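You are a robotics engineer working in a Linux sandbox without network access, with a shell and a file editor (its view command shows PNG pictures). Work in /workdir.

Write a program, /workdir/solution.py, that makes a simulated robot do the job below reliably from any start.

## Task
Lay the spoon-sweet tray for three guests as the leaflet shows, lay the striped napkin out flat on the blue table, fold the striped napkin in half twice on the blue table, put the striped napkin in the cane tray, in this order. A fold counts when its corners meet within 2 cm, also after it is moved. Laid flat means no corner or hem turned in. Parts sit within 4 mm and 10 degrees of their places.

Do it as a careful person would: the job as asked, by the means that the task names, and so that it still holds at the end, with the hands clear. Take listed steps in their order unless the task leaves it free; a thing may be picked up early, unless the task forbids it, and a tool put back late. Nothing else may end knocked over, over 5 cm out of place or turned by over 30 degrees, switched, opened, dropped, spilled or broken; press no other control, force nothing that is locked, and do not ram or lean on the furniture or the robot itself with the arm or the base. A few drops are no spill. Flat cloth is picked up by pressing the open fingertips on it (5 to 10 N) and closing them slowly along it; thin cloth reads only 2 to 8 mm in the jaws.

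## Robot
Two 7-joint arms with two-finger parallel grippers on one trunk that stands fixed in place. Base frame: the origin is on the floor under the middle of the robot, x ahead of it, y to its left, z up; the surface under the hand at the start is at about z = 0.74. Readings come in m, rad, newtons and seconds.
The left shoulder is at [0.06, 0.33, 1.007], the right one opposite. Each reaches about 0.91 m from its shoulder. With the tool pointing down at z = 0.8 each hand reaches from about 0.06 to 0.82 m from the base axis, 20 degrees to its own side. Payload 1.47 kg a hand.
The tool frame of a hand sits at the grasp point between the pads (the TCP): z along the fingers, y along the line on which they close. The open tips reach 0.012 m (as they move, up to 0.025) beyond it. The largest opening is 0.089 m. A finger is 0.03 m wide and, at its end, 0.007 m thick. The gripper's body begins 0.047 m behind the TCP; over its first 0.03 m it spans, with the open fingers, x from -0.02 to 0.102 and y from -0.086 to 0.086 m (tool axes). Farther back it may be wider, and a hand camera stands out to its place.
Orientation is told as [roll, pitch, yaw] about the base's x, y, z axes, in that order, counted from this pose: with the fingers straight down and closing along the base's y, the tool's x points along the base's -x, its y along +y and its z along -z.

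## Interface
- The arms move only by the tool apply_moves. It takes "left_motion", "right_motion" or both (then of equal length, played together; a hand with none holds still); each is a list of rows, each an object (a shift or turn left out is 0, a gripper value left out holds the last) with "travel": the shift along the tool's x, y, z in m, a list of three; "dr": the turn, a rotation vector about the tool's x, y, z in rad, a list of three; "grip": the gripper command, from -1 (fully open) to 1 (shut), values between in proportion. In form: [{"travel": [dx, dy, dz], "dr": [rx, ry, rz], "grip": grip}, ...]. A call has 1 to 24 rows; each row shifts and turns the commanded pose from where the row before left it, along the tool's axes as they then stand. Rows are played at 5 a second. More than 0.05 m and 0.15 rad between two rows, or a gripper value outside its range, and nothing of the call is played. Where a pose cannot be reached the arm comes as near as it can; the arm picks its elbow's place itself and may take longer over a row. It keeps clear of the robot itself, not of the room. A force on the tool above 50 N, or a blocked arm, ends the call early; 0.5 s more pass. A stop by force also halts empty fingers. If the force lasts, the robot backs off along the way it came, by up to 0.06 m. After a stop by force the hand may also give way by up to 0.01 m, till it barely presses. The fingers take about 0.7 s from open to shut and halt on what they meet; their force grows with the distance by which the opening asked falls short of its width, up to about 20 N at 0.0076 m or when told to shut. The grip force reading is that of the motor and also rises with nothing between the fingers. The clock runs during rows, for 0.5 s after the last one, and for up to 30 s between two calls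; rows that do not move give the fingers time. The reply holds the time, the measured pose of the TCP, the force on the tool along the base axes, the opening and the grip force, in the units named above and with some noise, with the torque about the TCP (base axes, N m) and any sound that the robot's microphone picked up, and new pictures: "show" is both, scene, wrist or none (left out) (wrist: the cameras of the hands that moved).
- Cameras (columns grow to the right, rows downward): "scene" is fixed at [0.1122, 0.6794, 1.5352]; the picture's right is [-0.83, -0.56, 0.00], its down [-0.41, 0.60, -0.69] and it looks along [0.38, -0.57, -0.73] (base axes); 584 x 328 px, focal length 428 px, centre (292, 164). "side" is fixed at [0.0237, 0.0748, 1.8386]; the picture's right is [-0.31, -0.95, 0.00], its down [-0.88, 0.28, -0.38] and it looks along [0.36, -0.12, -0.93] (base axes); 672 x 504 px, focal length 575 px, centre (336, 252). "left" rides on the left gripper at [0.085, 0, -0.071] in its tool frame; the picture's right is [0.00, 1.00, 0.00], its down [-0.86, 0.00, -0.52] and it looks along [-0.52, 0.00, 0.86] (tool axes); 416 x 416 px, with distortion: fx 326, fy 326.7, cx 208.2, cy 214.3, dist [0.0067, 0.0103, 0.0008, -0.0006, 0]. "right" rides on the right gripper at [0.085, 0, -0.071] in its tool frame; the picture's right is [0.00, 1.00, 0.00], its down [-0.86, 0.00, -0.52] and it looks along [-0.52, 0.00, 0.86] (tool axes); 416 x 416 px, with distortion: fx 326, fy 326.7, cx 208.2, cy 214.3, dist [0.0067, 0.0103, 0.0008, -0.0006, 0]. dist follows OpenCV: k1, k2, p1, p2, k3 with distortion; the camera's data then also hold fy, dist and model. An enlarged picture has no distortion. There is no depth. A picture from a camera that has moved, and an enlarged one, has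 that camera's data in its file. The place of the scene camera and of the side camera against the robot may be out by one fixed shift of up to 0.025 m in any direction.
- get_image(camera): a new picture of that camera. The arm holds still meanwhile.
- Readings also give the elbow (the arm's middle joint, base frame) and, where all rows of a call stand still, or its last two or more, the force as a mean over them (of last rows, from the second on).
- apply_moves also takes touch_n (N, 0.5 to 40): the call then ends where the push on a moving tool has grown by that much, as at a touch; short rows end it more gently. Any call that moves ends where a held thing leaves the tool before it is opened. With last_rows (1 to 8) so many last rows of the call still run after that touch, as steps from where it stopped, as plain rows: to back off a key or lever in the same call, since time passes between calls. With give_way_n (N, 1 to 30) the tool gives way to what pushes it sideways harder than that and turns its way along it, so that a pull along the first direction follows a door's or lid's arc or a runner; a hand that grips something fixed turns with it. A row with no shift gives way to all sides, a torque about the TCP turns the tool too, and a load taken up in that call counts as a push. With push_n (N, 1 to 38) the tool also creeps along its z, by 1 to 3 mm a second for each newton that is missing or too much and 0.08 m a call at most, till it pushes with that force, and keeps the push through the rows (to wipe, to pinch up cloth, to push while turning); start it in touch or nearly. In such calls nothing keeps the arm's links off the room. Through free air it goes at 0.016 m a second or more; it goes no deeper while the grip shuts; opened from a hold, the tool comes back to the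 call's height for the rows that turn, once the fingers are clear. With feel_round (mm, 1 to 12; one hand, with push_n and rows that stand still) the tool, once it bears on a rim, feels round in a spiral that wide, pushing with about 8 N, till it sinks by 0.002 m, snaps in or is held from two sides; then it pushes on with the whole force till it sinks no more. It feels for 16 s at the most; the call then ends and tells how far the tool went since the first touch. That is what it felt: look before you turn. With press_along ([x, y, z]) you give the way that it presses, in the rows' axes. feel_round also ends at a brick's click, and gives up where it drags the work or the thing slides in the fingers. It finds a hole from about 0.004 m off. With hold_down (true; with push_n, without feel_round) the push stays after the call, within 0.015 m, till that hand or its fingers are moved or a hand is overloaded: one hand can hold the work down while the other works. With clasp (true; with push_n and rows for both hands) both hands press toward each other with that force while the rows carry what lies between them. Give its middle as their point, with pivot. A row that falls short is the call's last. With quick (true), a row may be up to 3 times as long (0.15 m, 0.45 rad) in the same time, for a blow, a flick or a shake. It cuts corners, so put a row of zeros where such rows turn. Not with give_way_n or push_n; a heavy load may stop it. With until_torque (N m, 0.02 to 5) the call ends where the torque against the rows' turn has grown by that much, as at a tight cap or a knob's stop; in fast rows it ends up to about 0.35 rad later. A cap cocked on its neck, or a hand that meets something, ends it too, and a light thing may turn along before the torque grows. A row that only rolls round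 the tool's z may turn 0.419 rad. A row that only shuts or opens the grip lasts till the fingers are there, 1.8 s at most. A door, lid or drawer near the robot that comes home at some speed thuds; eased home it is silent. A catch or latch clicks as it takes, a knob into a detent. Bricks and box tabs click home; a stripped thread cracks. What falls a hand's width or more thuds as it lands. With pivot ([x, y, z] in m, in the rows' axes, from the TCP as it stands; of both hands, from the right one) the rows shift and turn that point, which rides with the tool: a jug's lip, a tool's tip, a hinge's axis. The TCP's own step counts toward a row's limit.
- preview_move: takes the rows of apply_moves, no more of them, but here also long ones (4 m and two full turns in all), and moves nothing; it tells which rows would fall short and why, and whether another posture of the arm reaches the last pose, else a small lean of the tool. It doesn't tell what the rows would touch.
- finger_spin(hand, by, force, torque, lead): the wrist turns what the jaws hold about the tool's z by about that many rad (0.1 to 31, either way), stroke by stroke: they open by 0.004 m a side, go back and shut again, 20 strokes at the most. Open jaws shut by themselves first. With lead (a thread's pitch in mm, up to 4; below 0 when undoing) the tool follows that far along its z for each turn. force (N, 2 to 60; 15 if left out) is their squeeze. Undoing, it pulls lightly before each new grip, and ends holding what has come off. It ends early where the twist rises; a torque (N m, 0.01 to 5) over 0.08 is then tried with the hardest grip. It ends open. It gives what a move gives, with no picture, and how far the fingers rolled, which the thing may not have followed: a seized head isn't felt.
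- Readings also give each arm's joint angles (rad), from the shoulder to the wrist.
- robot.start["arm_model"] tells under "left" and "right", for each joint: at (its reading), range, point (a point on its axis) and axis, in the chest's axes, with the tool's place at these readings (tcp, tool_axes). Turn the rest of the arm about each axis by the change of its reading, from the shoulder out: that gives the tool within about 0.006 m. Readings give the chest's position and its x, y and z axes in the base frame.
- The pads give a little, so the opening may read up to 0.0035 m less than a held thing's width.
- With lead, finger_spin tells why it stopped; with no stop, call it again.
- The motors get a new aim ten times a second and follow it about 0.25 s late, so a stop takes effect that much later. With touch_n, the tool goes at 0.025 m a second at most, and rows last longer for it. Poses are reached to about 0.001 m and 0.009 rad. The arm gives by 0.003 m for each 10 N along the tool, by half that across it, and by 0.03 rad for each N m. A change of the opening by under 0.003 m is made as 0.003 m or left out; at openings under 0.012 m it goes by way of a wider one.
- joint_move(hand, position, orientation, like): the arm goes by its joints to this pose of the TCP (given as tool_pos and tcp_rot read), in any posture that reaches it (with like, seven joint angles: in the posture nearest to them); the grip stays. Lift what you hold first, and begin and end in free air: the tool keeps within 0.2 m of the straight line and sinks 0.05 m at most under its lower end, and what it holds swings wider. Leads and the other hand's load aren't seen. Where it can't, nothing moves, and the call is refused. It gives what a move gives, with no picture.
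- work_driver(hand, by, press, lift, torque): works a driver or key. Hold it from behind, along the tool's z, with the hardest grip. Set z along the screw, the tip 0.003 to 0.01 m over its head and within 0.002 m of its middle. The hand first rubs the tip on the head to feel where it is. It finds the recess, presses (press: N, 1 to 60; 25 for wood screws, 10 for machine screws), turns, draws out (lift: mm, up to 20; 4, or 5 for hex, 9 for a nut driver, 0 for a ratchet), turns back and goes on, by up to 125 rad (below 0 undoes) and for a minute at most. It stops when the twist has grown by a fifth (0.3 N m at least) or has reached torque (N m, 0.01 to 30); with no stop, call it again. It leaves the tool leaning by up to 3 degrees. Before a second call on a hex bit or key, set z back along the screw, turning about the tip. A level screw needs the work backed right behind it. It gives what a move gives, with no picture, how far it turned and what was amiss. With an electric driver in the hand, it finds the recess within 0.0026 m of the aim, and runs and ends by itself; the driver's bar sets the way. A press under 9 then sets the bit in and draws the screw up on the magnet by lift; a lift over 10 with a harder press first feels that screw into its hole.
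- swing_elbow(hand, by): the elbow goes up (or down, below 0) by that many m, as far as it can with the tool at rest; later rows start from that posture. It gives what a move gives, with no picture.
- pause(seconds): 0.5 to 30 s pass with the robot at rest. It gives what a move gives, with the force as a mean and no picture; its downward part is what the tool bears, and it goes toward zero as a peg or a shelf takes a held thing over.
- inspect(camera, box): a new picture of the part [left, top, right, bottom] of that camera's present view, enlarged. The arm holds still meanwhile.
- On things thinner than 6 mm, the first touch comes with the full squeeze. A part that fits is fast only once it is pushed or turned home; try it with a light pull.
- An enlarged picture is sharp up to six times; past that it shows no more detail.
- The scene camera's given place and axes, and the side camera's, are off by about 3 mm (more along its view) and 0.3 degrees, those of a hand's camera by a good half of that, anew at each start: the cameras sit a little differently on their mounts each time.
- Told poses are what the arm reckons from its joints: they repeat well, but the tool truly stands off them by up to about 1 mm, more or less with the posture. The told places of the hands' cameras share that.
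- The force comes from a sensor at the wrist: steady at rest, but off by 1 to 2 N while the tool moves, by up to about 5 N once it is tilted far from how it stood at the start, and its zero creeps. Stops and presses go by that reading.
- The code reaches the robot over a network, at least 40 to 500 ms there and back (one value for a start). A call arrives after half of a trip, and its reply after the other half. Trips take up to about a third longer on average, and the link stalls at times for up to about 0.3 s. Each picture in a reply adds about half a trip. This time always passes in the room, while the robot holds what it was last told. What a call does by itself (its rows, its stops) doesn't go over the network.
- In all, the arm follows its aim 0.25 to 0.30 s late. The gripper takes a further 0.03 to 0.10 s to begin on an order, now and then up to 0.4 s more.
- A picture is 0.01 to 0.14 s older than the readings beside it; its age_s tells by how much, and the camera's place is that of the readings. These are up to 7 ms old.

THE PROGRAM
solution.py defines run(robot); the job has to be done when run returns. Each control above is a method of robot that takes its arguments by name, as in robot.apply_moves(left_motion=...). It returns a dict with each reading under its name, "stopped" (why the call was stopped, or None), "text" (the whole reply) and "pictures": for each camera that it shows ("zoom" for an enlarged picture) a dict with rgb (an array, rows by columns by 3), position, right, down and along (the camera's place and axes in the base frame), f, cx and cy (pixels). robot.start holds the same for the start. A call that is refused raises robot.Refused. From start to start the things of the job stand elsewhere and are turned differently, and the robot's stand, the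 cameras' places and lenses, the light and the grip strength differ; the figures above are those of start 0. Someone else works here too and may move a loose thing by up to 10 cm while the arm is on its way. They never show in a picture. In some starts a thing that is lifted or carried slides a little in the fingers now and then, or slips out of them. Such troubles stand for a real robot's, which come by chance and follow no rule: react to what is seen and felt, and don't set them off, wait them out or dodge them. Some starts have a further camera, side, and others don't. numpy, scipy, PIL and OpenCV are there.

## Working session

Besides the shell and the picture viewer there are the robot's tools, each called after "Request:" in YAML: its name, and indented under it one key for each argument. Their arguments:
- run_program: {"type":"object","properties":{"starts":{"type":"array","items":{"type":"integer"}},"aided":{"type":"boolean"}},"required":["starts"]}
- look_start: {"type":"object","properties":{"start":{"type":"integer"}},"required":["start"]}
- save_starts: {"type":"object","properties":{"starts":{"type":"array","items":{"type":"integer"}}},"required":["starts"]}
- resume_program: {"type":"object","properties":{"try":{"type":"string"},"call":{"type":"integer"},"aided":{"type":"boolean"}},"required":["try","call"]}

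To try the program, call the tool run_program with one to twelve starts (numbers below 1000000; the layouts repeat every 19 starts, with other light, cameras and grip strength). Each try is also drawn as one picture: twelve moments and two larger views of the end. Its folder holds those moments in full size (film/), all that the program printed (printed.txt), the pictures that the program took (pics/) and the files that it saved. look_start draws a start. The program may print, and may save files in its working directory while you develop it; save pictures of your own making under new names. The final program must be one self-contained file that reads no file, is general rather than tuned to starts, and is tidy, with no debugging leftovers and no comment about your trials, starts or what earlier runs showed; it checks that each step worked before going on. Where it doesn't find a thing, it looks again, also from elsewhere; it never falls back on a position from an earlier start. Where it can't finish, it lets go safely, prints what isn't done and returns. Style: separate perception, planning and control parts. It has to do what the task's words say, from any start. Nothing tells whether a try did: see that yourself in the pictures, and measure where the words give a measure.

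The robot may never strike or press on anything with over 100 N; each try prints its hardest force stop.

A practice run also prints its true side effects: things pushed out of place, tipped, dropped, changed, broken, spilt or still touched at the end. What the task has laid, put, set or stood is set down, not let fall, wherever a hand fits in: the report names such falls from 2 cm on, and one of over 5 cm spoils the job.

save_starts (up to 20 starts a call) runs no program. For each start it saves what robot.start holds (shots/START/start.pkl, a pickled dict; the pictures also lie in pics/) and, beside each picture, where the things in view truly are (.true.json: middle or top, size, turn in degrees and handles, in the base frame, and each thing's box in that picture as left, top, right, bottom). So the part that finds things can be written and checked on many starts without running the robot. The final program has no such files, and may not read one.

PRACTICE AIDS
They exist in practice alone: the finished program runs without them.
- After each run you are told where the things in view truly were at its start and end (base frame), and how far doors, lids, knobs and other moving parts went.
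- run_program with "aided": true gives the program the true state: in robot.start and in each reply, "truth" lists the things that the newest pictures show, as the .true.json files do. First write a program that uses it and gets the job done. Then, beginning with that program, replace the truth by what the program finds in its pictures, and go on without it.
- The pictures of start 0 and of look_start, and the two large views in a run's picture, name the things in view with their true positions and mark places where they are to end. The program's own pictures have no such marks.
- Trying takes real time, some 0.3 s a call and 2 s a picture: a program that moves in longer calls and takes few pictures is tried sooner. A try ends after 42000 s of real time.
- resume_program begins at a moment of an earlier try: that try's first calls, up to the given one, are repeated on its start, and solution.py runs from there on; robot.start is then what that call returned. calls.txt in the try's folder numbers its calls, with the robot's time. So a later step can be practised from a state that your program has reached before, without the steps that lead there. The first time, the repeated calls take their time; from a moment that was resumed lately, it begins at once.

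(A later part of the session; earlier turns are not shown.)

```bash
cd /workdir; ls dev; wc -l dev/p*.py; cat dev/p6_napkin.py
```

```text
_var.py
base.py
build.py
cam.py
cl.py
cs.sh
debug.py
ed.py
flat.pk
layouts.pk
lib.py
m1.py
m2.py
m3.py
m4.py
m5.py
m6.py
m7.py
m8.py
maps.py
mk.sh
mock.py
mont.py
moves.py
n1.py
n2.py
n3.py
old
ortho.py
p1_geometry.py
p2_perception.py
p2b_napkin.py
p3_planning.py
p3b_napkin.py
p4_control.py
p5_tray.py
p6_napkin.py
p9_run.py
pk.py
raw.py
snaps.py
state_157.pk
state_220.pk
state_221.pk
sum.sh
t1.py
t10.py
t11.py
t12.py
t13.py
t14.py
t15.py
t16.py
t17.py
t18.py
t19.py
t2.py
t20.py
t21.py
t22.py
t22b.py
t23.py
t24.py
t25.py
t26.py
t27.py
t28.py
t29.py
t3.py
t30.py
t31.py
t32.py
t33.py
t34.py
t35.py
t36.py
t37.py
t38.py
t39.py
t4.py
t40.py
t41.py
t42.py
t5.py
t6.py
t7.py
t8.py
t9.py
tickets
x_measure.py
x_survey.py
xa.py
xb.py
xc.py
xd.py
xe.py
xf.py
xg.py
xh.py
xj.py
xlib.py
xlib2.py
xr.py
xs.py
xw.py
   167 dev/p1_geometry.py
   435 dev/p2_perception.py
   148 dev/p2b_napkin.py
   154 dev/p3_planning.py
   391 dev/p3b_napkin.py
   209 dev/p4_control.py
   217 dev/p5_tray.py
   325 dev/p6_napkin.py
    12 dev/p9_run.py
     7 dev/pk.py
  2065 total


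OPT = dict(rounds=22, run=0.02, dip=0.008, wipe=5, gap=0.0016, again=False, press=6, pace=0.08, clamp=0.005, ridge=0.02)


class NapkinFolder:
    """Spreads the napkin, folds it twice and lays it in the cane tray."""

    def __init__(self, bench):
        self.bench, self.arms, self.scene = bench, bench.arms, bench.scene
        self.site = self.pivot = self.basket_home = self.spine = self.doubted = None
        self.shunned, self.wiped, self.last_share, self.stalls, self.nearly_flat = [], [], None, 0, 0

    def tidy_away(self):
        self.make_room()
        try:
            self.fold_and_stow()
        finally:
            persist("the cane tray is not back in its place", self.slide_basket, self.basket_home)

    def fold_and_stow(self):
        """Goes on from each shape that looks right, and back to spreading from any other."""
        folds = 0
        for _ in range(OPT['rounds']):
            cloth = self.view()
            try:
                if not cloth.lies_folded(folds, 0.002 * (folds == 0 and self.nearly_flat > 6)):
                    folds = 0
                    self.flatten(cloth)
                elif folds < 2:
                    self.fold(cloth, folds)
                    folds += 1
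                elif OPT['again']:
                    folds = self.nearly_flat = 0
                    self.stow(cloth)
                    note('ALL DONE')
                    self.fetch(stripes_in(self.find_basket(), self.scene))
                else:
                    return self.stow(cloth)
            except Setback as setback:
                note('SETBACK', setback)
                continue
        raise Trouble("the napkin is not " + ("laid flat and folded", "folded twice", "in the cane tray")[folds])

    def make_room(self):
        """Chooses where the napkin is to lie, and slides the cane tray away from there for the time being."""
        bench, scene = self.bench, self.scene
        bench.take_turn("right")
        bench.calibrate("right", scene.basket)
        others = [solid for solid in scene.solids() if solid is not scene.basket]
        self.site, self.basket_home = plan_site(scene.table, others), scene.basket.xy.copy()
        note('SITE', self.site.xy, self.site.yaw)
        self.pivot = plan_pivot(self.site, others)
        aside = scene.basket.xy + plan_shift(scene.basket, self.site, self.pivot, scene.table, others)
        persist("the cane tray is in the napkin's way", self.slide_basket, aside)

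    def find_basket(self):
        bench, scene = self.bench, self.scene
        bench.take_turn("right")
        bench.travel("right", overview_pose("right", scene.basket.xy, 0.33), MAX_OPENING)
        view = bench.look("right")
        if not scene.refresh(view, scene.basket):
            bench.survey()
            raise Setback("the cane tray is not where it was")
        return view

    def slide_basket(self, goal):
        arms, bench, basket = self.arms, self.bench, self.scene.basket
        for _ in range(3):
            self.find_basket()
            basket = self.scene.basket
            shift = goal - basket.xy
            if np.linalg.norm(shift) < 0.012:
                return
            grasp = rim_grasp(basket, shift, [solid for solid in self.scene.solids() if solid is not basket])
            bench.travel("right", grasp.at_height(0.08), 0.022)
            arms.go("right", grasp.at_height(0.055))
            if arms.go("right", grasp, touch_n=5) == "done":
                arms.set_opening(["right"], 0.0, rows=4)
                note('RIM', arms.opening("right"), shift)
                if arms.opening("right") > 0.003:
                    arms.go("right", arms.pose("right").moved(shift), speed=0.1)
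                    basket.xy = basket.xy + arms.pose("right").xy - grasp.xy
                arms.set_opening(["right"], 0.016)
            arms.go("right", arms.pose("right").at_height(0.09))
        raise Setback("it does not follow the hand")

    def view(self):
        """Looks down on the napkin, from other places again until all of it is in the picture."""
        bench, scene = self.bench, self.scene
        for turn in (0.0, 0.0, 0.7, -0.7, 0.0):
            bench.take_turn("right")
            bench.travel("right", overview_pose("right", scene.napkin, 0.46, turn), MAX_OPENING)
            self.arms.unwind("right")
            cloth = Cloth([bench.look("right")], Grid.around(scene.napkin, 0.3, 0.001), scene)
            if cloth.found:
                scene.napkin = cloth.centre
            else:
                bench.survey()
            if cloth.whole:
                note('CLOTH', cloth, self.arms.robot.n)
                return cloth
        raise Trouble("the napkin is not to be seen in full")

    def touch_down(self, hand):
        """Lowers the fingertips until they touch close over the table."""
        for _ in range(3):
            self.arms.go(hand, self.arms.pose(hand).at_height(0.015), speed=0.02, touch_n=2)
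            if self.arms.pose(hand).height < TIP_LENGTH + 0.007:
                break

    def work_jaws(self, shifts, opening, push, rows):
        """Opens or shuts jaws that press on the table, while the hands shift over it."""
        arms = self.arms
        for hand in shifts:
            self.touch_down(hand)
        ramps = {hand: np.linspace(grip_command(arms.opening(hand)), grip_command(opening), rows + 1)[1:] for hand in shifts}
        steps = {hand: [*(shift @ arms.pose(hand).R[:2, :2] / rows).tolist(), 0.0] for hand, shift in shifts.items()}
        arms.play({hand: [STILL] * int(push / 5 + 1) + [{"grip": float(grip), "travel": steps[hand]} for grip in ramp]
                   for hand, ramp in ramps.items()}, push_n=push)

    def come_over(self, cloth, poses, opening):
        """Brings the hands close over poses on the cloth, if it still lies as it was seen."""
        hands = sorted(poses, reverse=True)
        for hand in hands:
            self.bench.travel(hand, poses[hand].at_height(0.13 if reach_margin(hand, poses[hand]) > 0.02 else 0.075), opening)
        if cloth and not cloth.same_as(self.doubted) and not cloth.agrees_with(self.bench.look(hands[0]), self.scene):
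            self.doubted = cloth
            raise Setback("it was moved")
        self.doubted = None
        self.arms.follow({hand: [poses[hand].at_height(0.042)] for hand in hands}, speed=0.12)

    def pinch_up(self, cloth, carry, thickness=0.0006):
        """Pinches the cloth where a carry begins."""
        arms, hands, style = self.arms, list(carry.pinches), next(iter(carry.pinches.values())).style
        self.come_over(cloth, {hand: carry.start_pose(hand) for hand in hands}, style.opening)
        self.work_jaws({hand: pinch.shift for hand, pinch in carry.pinches.items()}, 0.0, style.push, round(style.opening / 0.005))
        for _ in range(3):
            unshut = [hand for hand in hands if arms.squeeze(hand) < 10]
            if unshut:
                arms.set_opening(unshut, 0.0, rows=1, push_n=style.push)
        note('PINCH', *['%s%.1f' % (hand[0], 1000 * arms.opening(hand)) for hand in hands], carry.margin, style)
        if min(arms.opening(hand) for hand in hands) < thickness:
            self.undo_pinches(carry)
            raise Setback("the jaws missed it")

    def undo_pinches(self, carry):
        """Opens the jaws on the table, so that the cloth between the fingers lies flat again."""
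        shifts = {hand: -turn2(self.arms.pose(hand).yaw - carry.start_pose(hand).yaw) @ pinch.shift
                  for hand, pinch in carry.pinches.items()}
        self.work_jaws(shifts, next(iter(carry.pinches.values())).style.opening, 3, 6)
        self.rise(shifts)

    def rise(self, hands):
        self.arms.follow({hand: [self.arms.pose(hand).moved(up=0.07)] for hand in hands}, speed=0.15)

    def trace(self, carry, lines, speed=0.15):
        """Takes the hands along lines, also on from where a call ended early."""
        ways = carry.poses(lines)
        lead = next(iter(ways))
        while ways[lead]:
            outcome = self.arms.follow(ways, speed)
            if outcome in ("done", "blocked"):
                break
            note('TRACE', outcome)
            nearest = np.argmin([dist(pose.p, self.arms.pose(lead).p) for pose in ways[lead]])
            ways = {hand: way[max(nearest, 1):] for hand, way in ways.items()}

    def stretch(self, carry):
        """Draws the hands apart until the hem between them is taut, and gives the span at which it just is not."""
        arms = self.arms
        arms.follow(carry.poses(carry.down[:1]), speed=0.012, touch_n=2)
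        tips = [arms.pose(hand).p + TIP_LENGTH * arms.pose(hand).R[:, 2] for hand in HANDS]
        taut = (arms.force("right") - arms.force("left")) @ unit(tips[0] - tips[1]) / 2
        note('SPAN', carry.up[-1].span, dist(*tips), taut)
        return dist(*tips) - 0.003 - 0.001 * np.clip(taut, 0, 10)

    def flatten(self, cloth):
        """Wipes over a flaw in a napkin that is nearly flat, for as long as that helps, and spreads any other."""
        flaw = cloth.flaw()
        if cloth.share > 0.94 and cloth.has_size(0, slack=0.008) and DEEPEST_FLAWS[0] <= flaw.depth < 0.028:
            self.nearly_flat += 1
            wipe = plan_wipe(flaw, self.scene.solids())
            if wipe.margin > 0 and all(dist(flaw.xy, old.xy) > 0.04 or flaw.depth < old.depth - 0.0025 for old in self.wiped):
                return self.wipe(cloth, flaw, wipe)
        self.spread(cloth)

    def wipe(self, cloth, flaw, wipe):
        arms, hand = self.arms, wipe.hand
        note('WIPE', hand, flaw, wipe.margin)
        self.bench.take_turn(hand)
        self.come_over(cloth, {hand: wipe.poses[0]}, WIPE_OPENINGS[0])
        self.touch_down(hand)
        rows = [dict(row_between(a, b), grip=grip_command(opening))
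                for a, b, opening in zip(wipe.poses, wipe.poses[1:], WIPE_OPENINGS[1:])]
        arms.play({hand: [STILL] * 4 + rows}, push_n=OPT['wipe'])
        self.rise([hand])
        self.wiped.append(flaw)

    def turn(self, cloth, angle):
        """Turns the napkin on the table, and gives the way it lies then."""
        arms, stroke = self.arms, plan_turning(cloth.centre, angle, self.site, self.pivot, self.scene.solids())
        note('TURN', stroke.hand, angle, stroke.margin)
        if stroke.margin < 0:
            return cloth
        self.bench.take_turn(stroke.hand)
        self.come_over(cloth, {stroke.hand: stroke.poses[0]}, PRESS_OPENING)
        self.touch_down(stroke.hand)
        arms.play({stroke.hand: [STILL] * 3}, push_n=OPT['press'])
        height = arms.pose(stroke.hand).height
        arms.go(stroke.hand, *(pose.at_height(height) for pose in stroke.poses[1:]), speed=OPT['pace'], push_n=OPT['press'])
        self.rise([stroke.hand])
        self.shunned = [self.site.xy + turn2(angle) @ (spot - cloth.centre) for spot in self.shunned]
        self.scene.napkin = self.site.xy
        return self.view()

    def spread(self, cloth):
        """Lays the napkin out by two of its tips, or else by one. Where that brings no gain, the pinch is varied."""
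        first = self.last_share is None
        self.shunned, self.wiped = self.shunned + [flaw.xy for flaw in self.wiped[-1:]], []
        self.stalls = 0 if first or cloth.share > min(self.last_share + 0.06, 0.85) else self.stalls + 1
        self.last_share = cloth.share
        style, carry = OTHER_STYLES[(self.stalls - 1) % len(OTHER_STYLES)] if self.stalls else PLAIN, None
        if not first and self.stalls % 4 != 3:
            carry, turn = choose_spreading(cloth, self.shunned, style, self.site, self.scene.solids())
            if turn:
                cloth = self.turn(cloth, turn)
                carry, _ = choose_spreading(cloth, self.shunned, style, self.site, self.scene.solids())
        if carry:
            self.pinch_up(cloth, carry)
            self.shunned = [carry.down[-1].end(hand) for hand in HANDS]
            self.trace(carry, carry.up, 0.18)
            span = self.stretch(carry)
            self.trace(carry, [replace(line, span=span) for line in carry.down])
        else:
            tip = max(cloth.tips(), key=lambda tip: min(tip.turn, 1.0) + 2 * tip.likeness * (not first) - 8 * dist(tip.xy, (0.2, 0.0)))
            carry = plan_tug(cloth, tip, style, 0.3 if self.stalls > 1 or cloth.share < 0.3 else 0.0, self.site, self.scene.solids())
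            note('TUG', tip, carry.down[0], carry.margin)
            self.pinch_up(cloth, carry)
            self.shunned = []
            self.trace(carry, carry.up + carry.down, 0.15)
        self.undo_pinches(carry)
        self.scene.napkin = self.site.xy

    def fold(self, cloth, folds):
        carry = plan_fold(cloth, folds, self.site, self.scene.table, self.scene.solids())
        if not carry or carry.margin < -0.008:
            self.spread(cloth)
            raise Setback("it lies out of reach")
        note('FOLD', carry.up[0], carry.down[-1], carry.margin)
        (self.clamp_ridge if folds else self.pinch_up)(cloth, carry)
        self.trace(carry, carry.up + carry.down, 0.12)
        self.release(carry)

    def clamp_ridge(self, cloth, carry):
        """The hand at the first fold's spine pinches up a ridge of both layers, and the other one clamps
        that ridge at the open side, where a pinch on the table would leave the lower layer behind."""
        arms, style = self.arms, carry.pinches["left"].style
        loose, spined = sorted(HANDS, key=lambda hand: carry.pinches[hand].xy @ heading(self.spine))
        self.come_over(cloth, {hand: carry.start_pose(hand) for hand in HANDS}, style.opening)
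        arms.go(loose, arms.pose(loose).at_height(0.075), opening=style.opening + 0.01)
        self.touch_down(spined)
        if self.shut(spined, push_n=style.push):
            arms.go(spined, arms.pose(spined).moved(up=OPT['ridge']), speed=0.04)
            for lower in (OPT['clamp'], OPT['ridge'] - 0.003):
                arms.go(loose, carry.start_pose(loose).at_height(arms.pose(spined).height - lower), speed=0.06)
                held = self.shut(loose)
                note('PINCH', *['%s%.1f' % (hand[0], 1000 * arms.opening(hand)) for hand in (spined, loose)], carry.margin, style)
                if held:
                    return
                arms.set_opening([loose], style.opening + 0.01)
        self.undo_pinches(carry)
        raise Setback("the jaws missed it")

    def shut(self, hand, **press):
        """Shuts the jaws slowly, with less push where cloth jams them. Tells whether they hold some."""
        arms = self.arms
        openings = np.linspace(arms.opening(hand), 0.014, int((arms.opening(hand) - 0.014) / 0.006) + 1)[1:]
        arms.play({hand: [STILL] * 3 * len(press) + [dict(STILL, grip=grip_command(opening)) for opening in (*openings, 0.0)]}, **press)
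        if arms.squeeze(hand) < 15:
            arms.play({hand: [dict(STILL, grip=1.0)] * 2}, **{name: 2 for name in press})
        return arms.opening(hand) > 0.0012

    def release(self, carry):
        """Draws the leaning fingers off the spine of a fold."""
        arms = self.arms
        arms.set_opening(HANDS, 0.012 + max(map(arms.opening, HANDS)), rows=3)
        arms.follow({hand: [pose.at(pose.p - 0.035 * pose.R[:, 2]), pose.at(pose.p - 0.05 * pose.R[:, 2] + 0.06 * UP)]
                     for hand, pose in zip(HANDS, map(arms.pose, HANDS))}, speed=0.1)
        arms.set_opening(HANDS, 0.04)
        self.spine = bearing(carry.down[-1].middle - carry.down[0].middle)
        self.scene.napkin, self.shunned, self.wiped, self.last_share = carry.down[-1].middle - 0.05 * heading(self.spine), [], [], 1.0

    def stow(self, cloth):
        scene = self.scene

        def planned():
            return plan_stowing(cloth, self.spine, scene.basket, [solid for solid in scene.solids() if solid is not scene.basket])

        self.find_basket()
        carry = planned()
        note('STOW', carry.down[-1], carry.margin)
        self.pinch_up(cloth, carry, 0.003)
        self.trace(carry, carry.up, 0.1)
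        before = scene.basket.xy
        hanging = Thing(Kind("napkin", (0.03, 0.07), 0.0, 0.1), carry.up[-1].middle, carry.up[-1].yaw, 0.04)
        scene.refresh(self.bench.look("right"), scene.basket, [hanging], least_shift=0.012)
        if dist(before, scene.basket.xy) > 0:
            carry = planned()
            self.trace(carry, carry.up[-1:], 0.1)
        self.trace(carry, carry.down, 0.1)
        self.undo_pinches(carry)
        stripes = stripes_in(self.find_basket(), scene)
        note('SNAP stowed', self.arms.robot.n, stripes and (stripes.kind.half, scene.basket.inward(stripes.xy)))
        if not lies_stowed(stripes, scene.basket):
            self.fetch(stripes)
            raise Setback("it does not lie folded in the cane tray")

    def fetch(self, stripes):
        """Takes the napkin back to its site, if it lies on the cane tray."""
        if stripes:
            carry = plan_fetching(stripes, self.scene.basket, self.site, self.scene.solids())
            self.pinch_up(None, carry)
            self.trace(carry, carry.up + carry.down)
            self.undo_pinches(carry)
```

```bash
cd /workdir; cat dev/p3b_napkin.py; cat dev/xr.py
```

```text
FINGERTIP = patch(np.linspace(-0.014, 0.014, 15), np.linspace(0.0005, 0.0065, 4))
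STOW_OPENING = 0.06
PRESS_OPENING = 0.07
WIPE_OPENINGS = np.linspace(0.01, 0.066, 12)
TIP_LENGTH = 0.025


@dataclass
class Style:
    """A way to pinch: a light push well inside the edge takes the top layer alone, a firm one takes all.
    `cover` is the share of each fingertip that lies on the cloth; `turn` turns the jaws from across a hem to along it."""
    opening: float
    push: float
    cover: float = 1.0
    inset: float = 0.0
    turn: float = 0.0


PLAIN = Style(0.038, 6, 0.55)
OTHER_STYLES = [Style(0.038, 3, inset=0.004), Style(0.038, 4, 0.5, turn=np.pi / 2), PLAIN,
                Style(0.044, 3, inset=0.025), Style(0.05, 7, inset=0.012)]
FOLD_STYLES = [Style(0.037, 7, inset=0.008), Style(0.06, 10, inset=0.014)]


def plan_site(table, solids):
    """Where the napkin can lie flat with room round it and in reach of both hands."""
    ground, grid = Grid((0.05, -0.75), (0.95, 0.55), 0.002), Grid((0.3, -0.5), (0.7, 0.3), 0.004)
    free = 0.01 - table.gap(ground.xy)
    for solid in solids:
        free = np.minimum(free, solid.gap(ground.xy) - 0.2 * np.clip(solid.lift + solid.kind.height - 0.04, 0, 0.12))
    steps, best = np.linspace(-0.5, 0.5, 14) * NAPKIN_SIDE, None
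    for yaw in np.arange(-0.4, 0.7, 0.05):
        site = Thing(NAPKIN, np.zeros(2), yaw)
        room = ground.read(free, grid.xy[:, :, None] + site.outward(patch(steps, steps))).min(-1)
        reach = np.ones(grid.shape)
        for hand, end in itertools.product(HANDS, (-1, 1)):
            out = np.linalg.norm(grid.xy + site.outward((end * 0.13, SIDE[hand] * 0.12)) - SHOULDER[hand][:2], axis=-1)
            reach = np.minimum(reach, np.minimum(0.70 - out, out - 0.24))
        merit = np.minimum(room, 0.03) + 0.05 * room + 0.2 * np.minimum(reach, 0.1) + np.minimum(reach, 0.02) - 0.02 * abs(yaw)
        cell = np.unravel_index(merit.argmax(), grid.shape)
        if best is None or merit[cell] > best[0]:
            best = merit[cell], Thing(NAPKIN, grid.xy[cell], yaw)
    return best[1]


def overview_pose(hand, spot, distance, turn=0.0):
    """A pose that looks straight down on a spot, or at a slant where that is out of reach."""
    yaw = bearing(spot - SHOULDER[hand][:2]) + np.pi + turn
    poses = [viewing_pose(lifted(spot, 0), distance, yaw, slant, 0.1) for slant in (0.1, 0.0, 0.2, -0.1, 0.3, -0.2, -0.35)]
    return max(poses, key=lambda pose: min(reach_margin(hand, pose), 0.02))


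def plan_pivot(site, solids):
    """The spot near the site where the napkin has room to turn round."""
    spots = site.xy + patch(*[np.arange(-0.08, 0.081, 0.004)] * 2)
    room = np.min([solid.gap(spots) for solid in solids], 0) - NAPKIN_SIDE / np.sqrt(2)
    return spots[(np.minimum(room, 0.012) - 0.1 * np.linalg.norm(spots - site.xy, axis=1)).argmax()]


def plan_shift(basket, site, pivot, table, solids):
    """The shortest way to slide the cane tray well clear of where the napkin is to lie and to turn."""
    shifts = [length * heading(angle) for length in np.arange(0, 0.3, 0.01) for angle in np.arange(-2.4, 0.0, 0.15)]

    def room(shift):
        halfway, end = (Thing(BASKET, basket.xy + part * shift, basket.yaw) for part in (0.5, 1.0))
        edge = np.vstack([halfway.corners(), end.corners()])
        return min(site.gap(end.corners()).min() - 0.08, end.gap(pivot) - NAPKIN_SIDE / np.sqrt(2) - 0.02,
                   2 * (0.03 - table.gap(edge).max()), 0.66 - dist(end.xy, SHOULDER["right"][:2]),
                   *(solid.gap(edge).min() - 0.01 for solid in solids), 0.0)

    return max(shifts, key=room)


def rim_grasp(basket, shift, solids):
    """The pose with the jaws astride a wall of the cane tray that is best in reach before and after a shift."""
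    def merit(pose):
        ends = [pose, pose.moved(shift)]
        return (min(*(reach_margin("right", end) for end in ends), 0.04) - 0.03 * abs(unit(pose.xy - basket.xy) @ turn2(np.pi / 2) @ unit(shift))
                + min(clearance(ends, hand_points(0.03), solids).min(), 0.02))

    return max((Pose(lifted(basket.xy + 0.092 * heading(wall), 0.037), wall + turn)
                for wall in basket.yaw + np.arange(4) * np.pi / 2 for turn in (-np.pi / 2, np.pi / 2)), key=merit)


def fingertips_at(hand, xy, height, yaw, lean):
    """The pose with the shut fingertips at a point, leaning along the arm as far as its reach asks for."""
    out, best = unit(xy - SHOULDER[hand][:2]), None
    for extra in sorted(np.linspace(-0.7, 0.7, 15), key=abs) if height > 0.03 else (0.0,):
        pose = Pose([0, 0, 0], yaw, lean + extra * out)
        pose = pose.at(lifted(xy, height) - TIP_LENGTH * pose.R[:, 2])
        margin = reach_margin(hand, pose)
        if best is None or margin > best[0]:
            best = margin, pose
        if margin > 0.012:
            break
    return best[1]


@dataclass
class Line:
    """The level line between the hands' fingertips. Its yaw is the way ahead, with the left hand on the left;
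    `tilt` leans the fingers that way, and `splay` toward each other. A line without span is one hand's place."""
    middle: np.ndarray
    yaw: float
    span: float
    height: float = 0.0
    tilt: float = 0.0
    splay: float = 0.0

    @staticmethod
    def between(left, right):
        return Line((left + right) / 2, bearing(left - right) - np.pi / 2, dist(left, right))

    def end(self, hand):
        return self.middle + SIDE[hand] * self.span / 2 * heading(self.yaw + np.pi / 2)

    def moved(self, ahead, height, tilt=0.0):
        return replace(self, middle=self.middle + ahead * heading(self.yaw), height=height, tilt=tilt)

    def lean(self, hand):
        return turn2(self.yaw) @ (self.tilt, -SIDE[hand] * self.splay)

    def pose(self, hand, turn):
        return fingertips_at(hand, self.end(hand), self.height, self.yaw + turn, self.lean(hand))


def hoist(first, last):
    """Lines that lead from the table up to where the cloth hangs, rising before they go across."""
    return [replace(first, middle=first.middle + (last.middle - first.middle) * t ** 1.5, yaw=first.yaw + (last.yaw - first.yaw) * t ** 1.5,
                    height=first.height + (last.height - first.height) * np.sin(t * np.pi / 2))
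            for t in np.linspace(0, 1, 7)[1:]]


def touching_down(last, way, length, run, dip=0.008):
    """The two lines between which hanging cloth first touches the table, while it is already on its way."""
    lower = last.moved(-way * (length - dip + run - 0.007), length - dip)
    return [lower.moved(-way * 2.3 * (dip + 0.014), length + 0.014), lower]


def drape(last, way, length, run, dip=0.008):
    """Lines along which cloth of a length, hanging from the hands, is drawn onto the table in the way ahead (1)
    or back (-1), and is drawn on by `run` to straighten it."""
    return touching_down(last, way, length, run, dip) + [
        last.moved(-way * 0.035, 0.035, last.tilt), last.moved(0, last.height + 0.012, last.tilt), last]


@dataclass
class Pinch:
    """Where open jaws press on the cloth, and how the hand moves while they shut."""
    xy: np.ndarray
    closing: np.ndarray
    style: Style
    shift: np.ndarray = (0.0, 0.0)
    lean: np.ndarray = (0.0, 0.0)

    def pose(self, hand):
        return fingertips_at(hand, self.xy, 0.0, bearing(self.closing) + np.pi / 2, np.array(self.lean))


def pinch_near(cloth, xy, closing, style):
    """The spot nearest to a point at which both open fingertips lie on the cloth."""
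    spots = xy + patch(*[np.arange(-0.07, 0.07, 0.0015)] * 2)
    axes = np.array([turn2(np.pi / 2) @ closing, closing])
    tips = [spots[:, None] + side * (FINGERTIP + (0, style.opening / 2)) @ axes for side in (-1, 1)]
    covered = np.min([(cloth.grid.read(cloth.inside, tip) > style.inset).mean(1) for tip in tips], 0)
    return spots[(np.linalg.norm(spots - xy, axis=1) + np.maximum(style.cover - covered, 0)).argmin()]


@dataclass
class Carry:
    """Cloth is pinched, taken up along some lines and laid down along others; `turns` are the tools' yaws on a line."""
    pinches: dict
    turns: dict
    up: list
    down: list
    margin: float

    def start_pose(self, hand):
        return self.pinches[hand].pose(hand)

    def poses(self, lines):
        return {hand: [line.pose(hand, turn) for line in lines] for hand, turn in self.turns.items()}


def plan_carry(pinches, first, up, down, solids):
    """Turns each tool the way round that leaves the most room to its joints, to the things about and to the other arm."""
    options, best = {hand: [] for hand in pinches}, None
    for (hand, pinch), sign in itertools.product(pinches.items(), (1, -1)):
        pinch = replace(pinch, closing=sign * pinch.closing)
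        turn = bearing(pinch.closing) + np.pi / 2 - first.yaw
        poses = [pinch.pose(hand)] + [line.pose(hand, turn) for line in up + down]
        twists = np.array([arm_posture(hand, pose)[2] for pose in poses])
        swept = poses[:1] + [a.mix(b, t) for a, b in zip(poses, poses[1:]) for t in np.arange(1, 0, -0.03 / max(dist(a.p, b.p), 0.03))]
        margin = min(*(reach_margin(hand, pose) for pose in poses), 2 - np.abs(np.diff(twists)).max(initial=0),
                     clearance(swept, hand_points(pinch.style.opening), solids).min() + 0.005)
        options[hand].append((pinch, turn, poses, margin, np.abs(twists - np.pi).max()))
    for choice in itertools.product(*options.values()):
        chosen, turns, tracks, margins, twists = zip(*choice)
        apart = [arms_apart(dict(zip(pinches, poses))) - 0.004 for poses in zip(*tracks) if len(poses) == 2]
        margin = min([*margins, *apart])
        merit = min(margin, 0.015) - 0.001 * sum(twists)
        if best is None or merit > best[0]:
            best = merit, Carry(dict(zip(pinches, chosen)), dict(zip(pinches, turns)), up, down, margin)
    return best[1]


def plan_tug(cloth, tip, style, hanging, site, solids):
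    """One hand draws a tip of the napkin across its site: low over the table, or with a length of it hanging."""
    across = turn2(np.pi / 2) @ tip.outward
    pinch, carries = Pinch(pinch_near(cloth, tip.xy, across, replace(style, cover=style.cover ** 2)), across, style), []
    first = Line(pinch.xy, bearing(tip.outward), 0.0)
    for swing, radius in itertools.product((1.1, 1.4, 0.7, 1.8, 0.0, -0.7, -1.4, -1.8, 2.4, -2.4), (0.14, 0.1)):
        last = Line(site.xy + radius * heading(first.yaw + swing), first.yaw + (1 if hanging else 0.6) * swing, 0.0, 0.006)
        down = drape(last, 1, hanging, 0.0) if hanging else [replace(last, height=0.025), last]
        up = hoist(first, down[0]) if hanging else [replace(first, height=0.025)]
        carries.append(plan_carry({"right": pinch}, first, up, down, solids))
        if carries[-1].margin > 0.008:
            break
    return max(carries, key=lambda carry: carry.margin)


def hem_pinches(cloth, hem, style):
    """Pinches that plough up the ends of a hem, the line that the hands then hold,
    the way ahead (1) or back (-1) that leads out of the napkin, and how much of it will hang."""
    way, pinches = -np.sign((cloth.centre - hem.middle) @ heading(hem.yaw)), {}
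    for hand in HANDS:
        inward = -way * heading(hem.yaw + way * SIDE[hand] * style.turn)
        pinches[hand] = Pinch(pinch_near(cloth, hem.end(hand), inward, style), inward, style, inward * style.opening / 2)
    first = Line.between(*(pinches[hand].xy + pinches[hand].shift for hand in HANDS))
    return pinches, first, way, NAPKIN_SIDE - style.opening * np.cos(style.turn) - style.inset - 0.005


def plan_spreading(cloth, left, right, style, site, solids):
    """Both hands take two tips, let the napkin hang from them, and draw it onto its site."""
    (pinches, first, way, hanging), carries = hem_pinches(cloth, Line.between(left.xy, right.xy), style), []
    for run, aside in ((0.04, 0.0), (0.02, 0.0), (0.0, 0.0), (0.0, 0.025)):
        last = Line(site.outward((way * (hanging - NAPKIN_SIDE / 2), aside)), first.yaw + wrap(site.yaw - first.yaw), first.span, 0.004)
        down = drape(last, way, hanging, run)
        widest = [replace(line, span=NAPKIN_SIDE + 0.006) for line in down]
        carries.append(plan_carry(pinches, first, hoist(first, down[0]), widest, solids))
        if carries[-1].margin > 0.008:
            break
    return max(carries, key=lambda carry: carry.margin)


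@dataclass
class Stroke:
    """The poses through which one hand goes while its fingertips press on the napkin."""
    hand: str
    poses: list
    margin: float


def plan_wipe(flaw, solids):
    """As the jaws open, one finger keeps pressing on its spot and the other skims outward over a flaw."""
    anchor, wipes = lifted(flaw.xy - 0.073 * flaw.outward, 0.001), []
    for hand, side in itertools.product(HANDS[::-1], (1, -1)):
        poses = []
        for opening in WIPE_OPENINGS:
            lean = flaw.outward * np.arcsin(OPT['gap'] / (opening + 0.007))
            pose = Pose([0, 0, 0], bearing(side * flaw.outward) - np.pi / 2, lean)
            poses.append(pose.at(anchor - pose.R @ (0.0, -side * (opening / 2 + 0.007), tip_length(opening))))
        margin = min(*(room_alone(hand, pose.moved(up=up)) for pose in poses[::len(poses) - 1] for up in (0.0, 0.05)),
                     *(clearance([pose], hand_points(opening), solids)[0] for pose, opening in zip(poses, WIPE_OPENINGS)))
        wipes.append(Stroke(hand, poses, margin))
    return max(wipes, key=lambda wipe: min(wipe.margin, 0.01))


def plan_turning(middle, turn, site, pivot, solids):
    """Open jaws press on the napkin's middle, turn it where there is room, and slide it onto its site."""
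    stops, strokes = [(middle, 0.0), *((pivot, turn * t) for t in np.linspace(0, 1, 8)), (site.xy, turn)], []
    for hand, yaw in itertools.product(HANDS[::-1], np.arange(8) * np.pi / 4):
        poses = [Pose(lifted(xy, tip_length(PRESS_OPENING)), yaw + turned) for xy, turned in stops]
        twists = np.array([arm_posture(hand, pose)[2] for pose in poses])
        strokes.append(Stroke(hand, poses, min(*(room_alone(hand, pose) for pose in poses), 2 - np.abs(np.diff(twists)).max(),
                                               clearance(poses, hand_points(PRESS_OPENING), solids).min())))
    return max(strokes, key=lambda stroke: min(stroke.margin, 0.02))


def edge_merit(cloth, a, b):
    """How likely two tips are the ends of one of the napkin's hems."""
    length, ahead = dist(a.xy, b.xy), turn2(np.pi / 2) @ unit(b.xy - a.xy)
    across = (cloth.outline - a.xy) @ ahead
    beyond = min(across.max(), -across.min())
    if length < 0.12:
        return -np.inf
    return (sum(tip.likeness + 0.5 * min(tip.turn, 1.4) for tip in (a, b)) - 25 * beyond
            - (20 if cloth.share > 0.8 else 6) * max(NAPKIN_SIDE - 0.005 - length, 0) - 30 * max(length - NAPKIN_SIDE - 0.012, 0))


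def choose_spreading(cloth, shunned, style, site, solids):
    """The carry by the likeliest hem that both hands reach, rather one that ends at none of the shunned spots,
    and the turn of the napkin that would bring a much better hem to the front."""
    def merit(pair):
        return edge_merit(cloth, *pair) - 0.3 * sum(dist(tip.xy, spot) < 0.07 for spot in shunned for tip in pair)

    pairs = sorted((pair for pair in itertools.permutations(cloth.tips(), 2) if merit(pair) > -0.5), key=merit, reverse=True)
    if not pairs:
        return None, 0.0
    best = Line.between(*(tip.xy for tip in pairs[0]))
    turn = wrap(site.yaw - best.yaw - np.pi * ((cloth.centre - best.middle) @ heading(best.yaw) < 0)) if cloth.share > 0.7 else 0.0
    for left, right in pairs:
        if abs(wrap(Line.between(left.xy, right.xy).yaw - site.yaw)) < 2.1:
            carry = plan_spreading(cloth, left, right, style, site, solids)
            note('EDGE', left, right, merit((left, right)), carry.margin, 'best', merit(pairs[0]))
            if carry.margin > -0.002:
                return carry, turn * (merit(pairs[0]) > merit((left, right)) + 0.25)
    return None, turn


def fold_pinches(line, style):
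    return {hand: Pinch(line.end(hand), heading(line.yaw), style, lean=line.lean(hand)) for hand in HANDS}


def held_line(line, style):
    """The stretch of a middle line that the fingertips hold; over a short one the hands lean apart."""
    return replace(line, span=line.span - 2 * style.inset, splay=0.06 * (line.span < 0.75 * NAPKIN_SIDE))


def middle_lines(cloth):
    """The lines that the napkin can be folded along, each both ways round, with the length of the halves."""
    corners = cloth.frame()
    middles = (corners + np.roll(corners, -1, 0)) / 2
    lines = [(Line.between(middles[k], middles[k - 2]), dist(middles[k - 1], middles[k - 3]) / 2) for k in range(4)]
    return [(line, length) for line, length in lines if line.span < 2.4 * length]


def pinch_margin(line, style, solids):
    return plan_carry(fold_pinches(line, style), line, [replace(line, height=0.12)], [], solids).margin


def plan_fold(cloth, folds, site, table, solids):
    """Both hands pinch up the ends of a middle line, let the halves hang together, and draw them onto the table:
    on the left of the site, where both hands reach, and turned so that they can take the next middle line."""
    style, options, best = FOLD_STYLES[folds], [], None
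    for line, length in middle_lines(cloth):
        first = held_line(line, style)
        if abs(wrap(first.yaw - site.yaw)) < 2.2 and pinch_margin(first, style, solids) > -0.005:
            options += [(first, length, *choice) for choice in itertools.product(
                np.linspace(-1.75, 1.75, 15), (-1, 1), patch((0.0, 0.04, -0.04), (0.06, 0.1, 0.02)), (1.0, 0.7))]
    for first, length, swing, way, shift, part in sorted(options, key=lambda o: abs(o[2]) + 8 * (1 - o[5]) + 10 * dist(o[4], (0, 0.06))):
        half = Thing(Kind("napkin", (length / 2, first.span / 2 + style.inset), 0.0, 0.0), site.outward(shift), first.yaw + swing)
        ground = np.vstack([half.corners(), half.corners() - way * (OPT['run'] + OPT['dip']) * np.append(heading(half.yaw), 0)])
        margin = min(-table.gap(half.corners()).max() - 0.005, *(solid.gap(ground).min() - 0.01 for solid in solids))
        if best and margin < min(best.margin, 0.01):
            continue
        if folds == 0:
            lines = [held_line(Line(half.xy, half.yaw + turn, length), FOLD_STYLES[1]) for turn in (-np.pi / 2, np.pi / 2)]
            margin = min(margin, max(pinch_margin(line, FOLD_STYLES[1], solids) for line in lines) - 0.003)
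        if best and margin < min(best.margin, 0.01):
            continue
        hanging = length - style.opening / 2
        last = Line(half.outward((way * (hanging - length / 2), 0)), half.yaw, first.span - 0.003, 0.008, -way * 0.5 * part, first.splay)
        down, raised = drape(last, way, hanging, OPT["run"], OPT["dip"]), replace(first, height=hanging + 0.026)
        up = [raised] + hoist(raised, replace(down[0], height=raised.height))[1::2]
        carry = plan_carry(fold_pinches(first, style), first, up, down[1:], solids)
        carry.margin = min(carry.margin, margin)
        if best is None or carry.margin > best.margin:
            best = carry
        if best.margin > 0.008:
            break
    return best


def plan_stowing(cloth, spine, basket, solids):
    """One hand ploughs up the middle of the last fold's spine, which lies in a known way from the napkin's middle,
    and draws the napkin into the cane tray."""
    box = cloth.box()
    yaw = spine + wrap(box.yaw - spine, np.pi / 2)
    ahead, hanging, carries = heading(yaw), NAPKIN_SIDE / 2 + 0.003 - STOW_OPENING, []
    hem = (cloth.outline - box.xy) @ np.array([ahead, heading(yaw + np.pi / 2)]).T
    edge = box.xy + hem[np.abs(hem[:, 1]) < 0.015, 0].max() * ahead
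    pinch = Pinch(edge + (0.003 - STOW_OPENING / 2) * ahead, -ahead, Style(STOW_OPENING, 8), -ahead * STOW_OPENING / 2)
    first = Line(pinch.xy + pinch.shift, yaw, 0.0)
    for turn in sorted(wrap(basket.yaw - yaw, np.pi / 2) + np.arange(-2, 3) * np.pi / 2, key=abs):
        last = Line(basket.xy + (hanging - NAPKIN_SIDE / 4 + 0.008) * heading(yaw + turn), yaw + turn, 0.0, 0.01)
        down = drape(last, 1, hanging + 0.005, 0.02)
        up = [replace(first, height=0.05), replace(first, height=0.14), replace(down[0], height=0.14)]
        carries.append(plan_carry({"right": pinch}, first, up, down, solids))
    return max(carries, key=lambda carry: min(carry.margin, 0.01))


def plan_fetching(stripes, basket, site, solids):
    """One hand lifts the napkin out of the cane tray by any part, and draws it onto its site."""
    xy = basket.outward(np.clip(basket.inward(stripes.xy), -0.04, 0.04))
    first = Line(xy, bearing(site.xy - xy), 0.0)
    down = drape(Line(site.xy + 0.08 * heading(first.yaw), first.yaw, 0.0, 0.006), 1, 0.18, 0.0)
    pinch = Pinch(xy, heading(basket.yaw), Style(0.05, 10))
    return plan_carry({"right": pinch}, first, [replace(first, height=0.25)], down, [solid for solid in solids if solid is not basket])
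import os, pickle
NAME = '221'
VS = [(0.039, 10, 0.014, 0.003), (0.039, 6, 0.014, 0.003), (0.046, 10, 0.02, 0.004)]
def restore(robot, name):
    B = Bench(robot); B.arms.rest(); f = '/workdir/dev/state_%s.pk' % name
    if os.path.exists(f):
        st = pickle.load(open(f, 'rb')); B.scene.napkin = st.pop('napkin')
        for k, v in st.items():
            kind = {'table': None, 'tray': TRAY, 'block': BLOCK, 'basket': BASKET, 'leaflet': LEAFLET}[k]
            setattr(B.scene, k, Thing(kind or Kind('table', v[2], 0, 0), v[0], v[1]))
    else:
        B.survey(); pickle.dump(dict({k: (t.xy, t.yaw, t.kind.half) for k in ('table', 'tray', 'block', 'basket', 'leaflet') for t in [getattr(B.scene, k)]}, napkin=B.scene.napkin), open(f, 'wb'))
    return B
def _truth(self, tag):
    r = self.arms.robot; A = self.arms
    tips = np.array([A.pose(h).p + TIP_LENGTH * A.pose(h).R[:, 2] for h in HANDS])
    r.get_image(camera='right')
    t = [t for t in r.truth or [] if t['name'] == 'striped napkin']
    note('STAGE', tag, r.n, str(dict(tips=np.round(tips, 4).tolist(), C=t[0]['own_corners'] if t else None, w=[A.opening(h) for h in HANDS])))
VS = [(0.044, 8, (0.0, 0.5, 1.0), 0.002), (0.044, 25, (1.0,), 0.002), (0.05, 10, (0.0, 0.33, 0.66, 1.0), 0.002)]
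def run(robot):
    V = ticket(); robot.tag = 'cloth'
    B = restore(robot, NAME); F = NapkinFolder(B); S = B.scene; A = B.arms
    F.site = plan_site(S.table, [s for s in S.solids() if s is not S.basket]); note('TRAY DONE')
    cloth = F.view(); w, push, steps, inset = VS[V]; note('VARIANT', VS[V])
    FOLD_STYLES[1] = style = Style(w, push, inset=inset + 0.003)
    carry = plan_fold(cloth, 1, F.site, S.table, S.solids())
    C = np.array([t for t in robot.truth if t['name'] == 'striped napkin'][0]['own_corners'])[:, :2].mean(0)
    oh, sp = sorted(HANDS, key=lambda h: dist(carry.pinches[h].xy, C))
    note('FOLD', carry.up[0], carry.down[-1], carry.margin); note('PINCH', 'l r', carry.margin, style)
    end, far = carry.start_pose(oh), carry.start_pose(sp)
    B.take_turn(oh)
    for t in steps:
        pose = end.moved((far.xy - end.xy) * (1 - t) * 0.92)
        if t == 1: break
        if t == steps[0]: F.come_over(None, {oh: pose}, w)
        else: A.go(oh, A.pose(oh).moved(up=0.012), pose.at_height(0.037), speed=0.1)
        F.work_jaws({oh: np.zeros(2)}, 0.0, push, round(w / 0.005)); note('STEP', t, A.opening(oh), A.squeeze(oh)); _truth(F, 'P' if t == steps[0] else 'S')
        A.go(oh, A.pose(oh).moved(up=0.0007 * push + 0.002), speed=0.03); A.set_opening([oh], w, rows=3)
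    if len(steps) > 1:
        A.go(oh, A.pose(oh).moved(up=0.03), end.at_height(0.06), speed=0.1); robot.get_image(camera=oh); note('SNAP', 'T', robot.n)
    F.pinch_up(None, carry); _truth(F, 'S' if len(steps) > 1 else 'P'); note('SQ', A.squeeze('left'), A.squeeze('right'))
    F.trace(carry, [replace(carry.up[0], height=0.015)], 0.05); _truth(F, 'U'); robot.get_image(camera=oh); note('SNAP', 'U', robot.n)
    F.trace(carry, carry.up, 0.12); _truth(F, 'H')
    F.trace(carry, carry.down, 0.12); _truth(F, 'std')
    F.release(carry); F.view()
```

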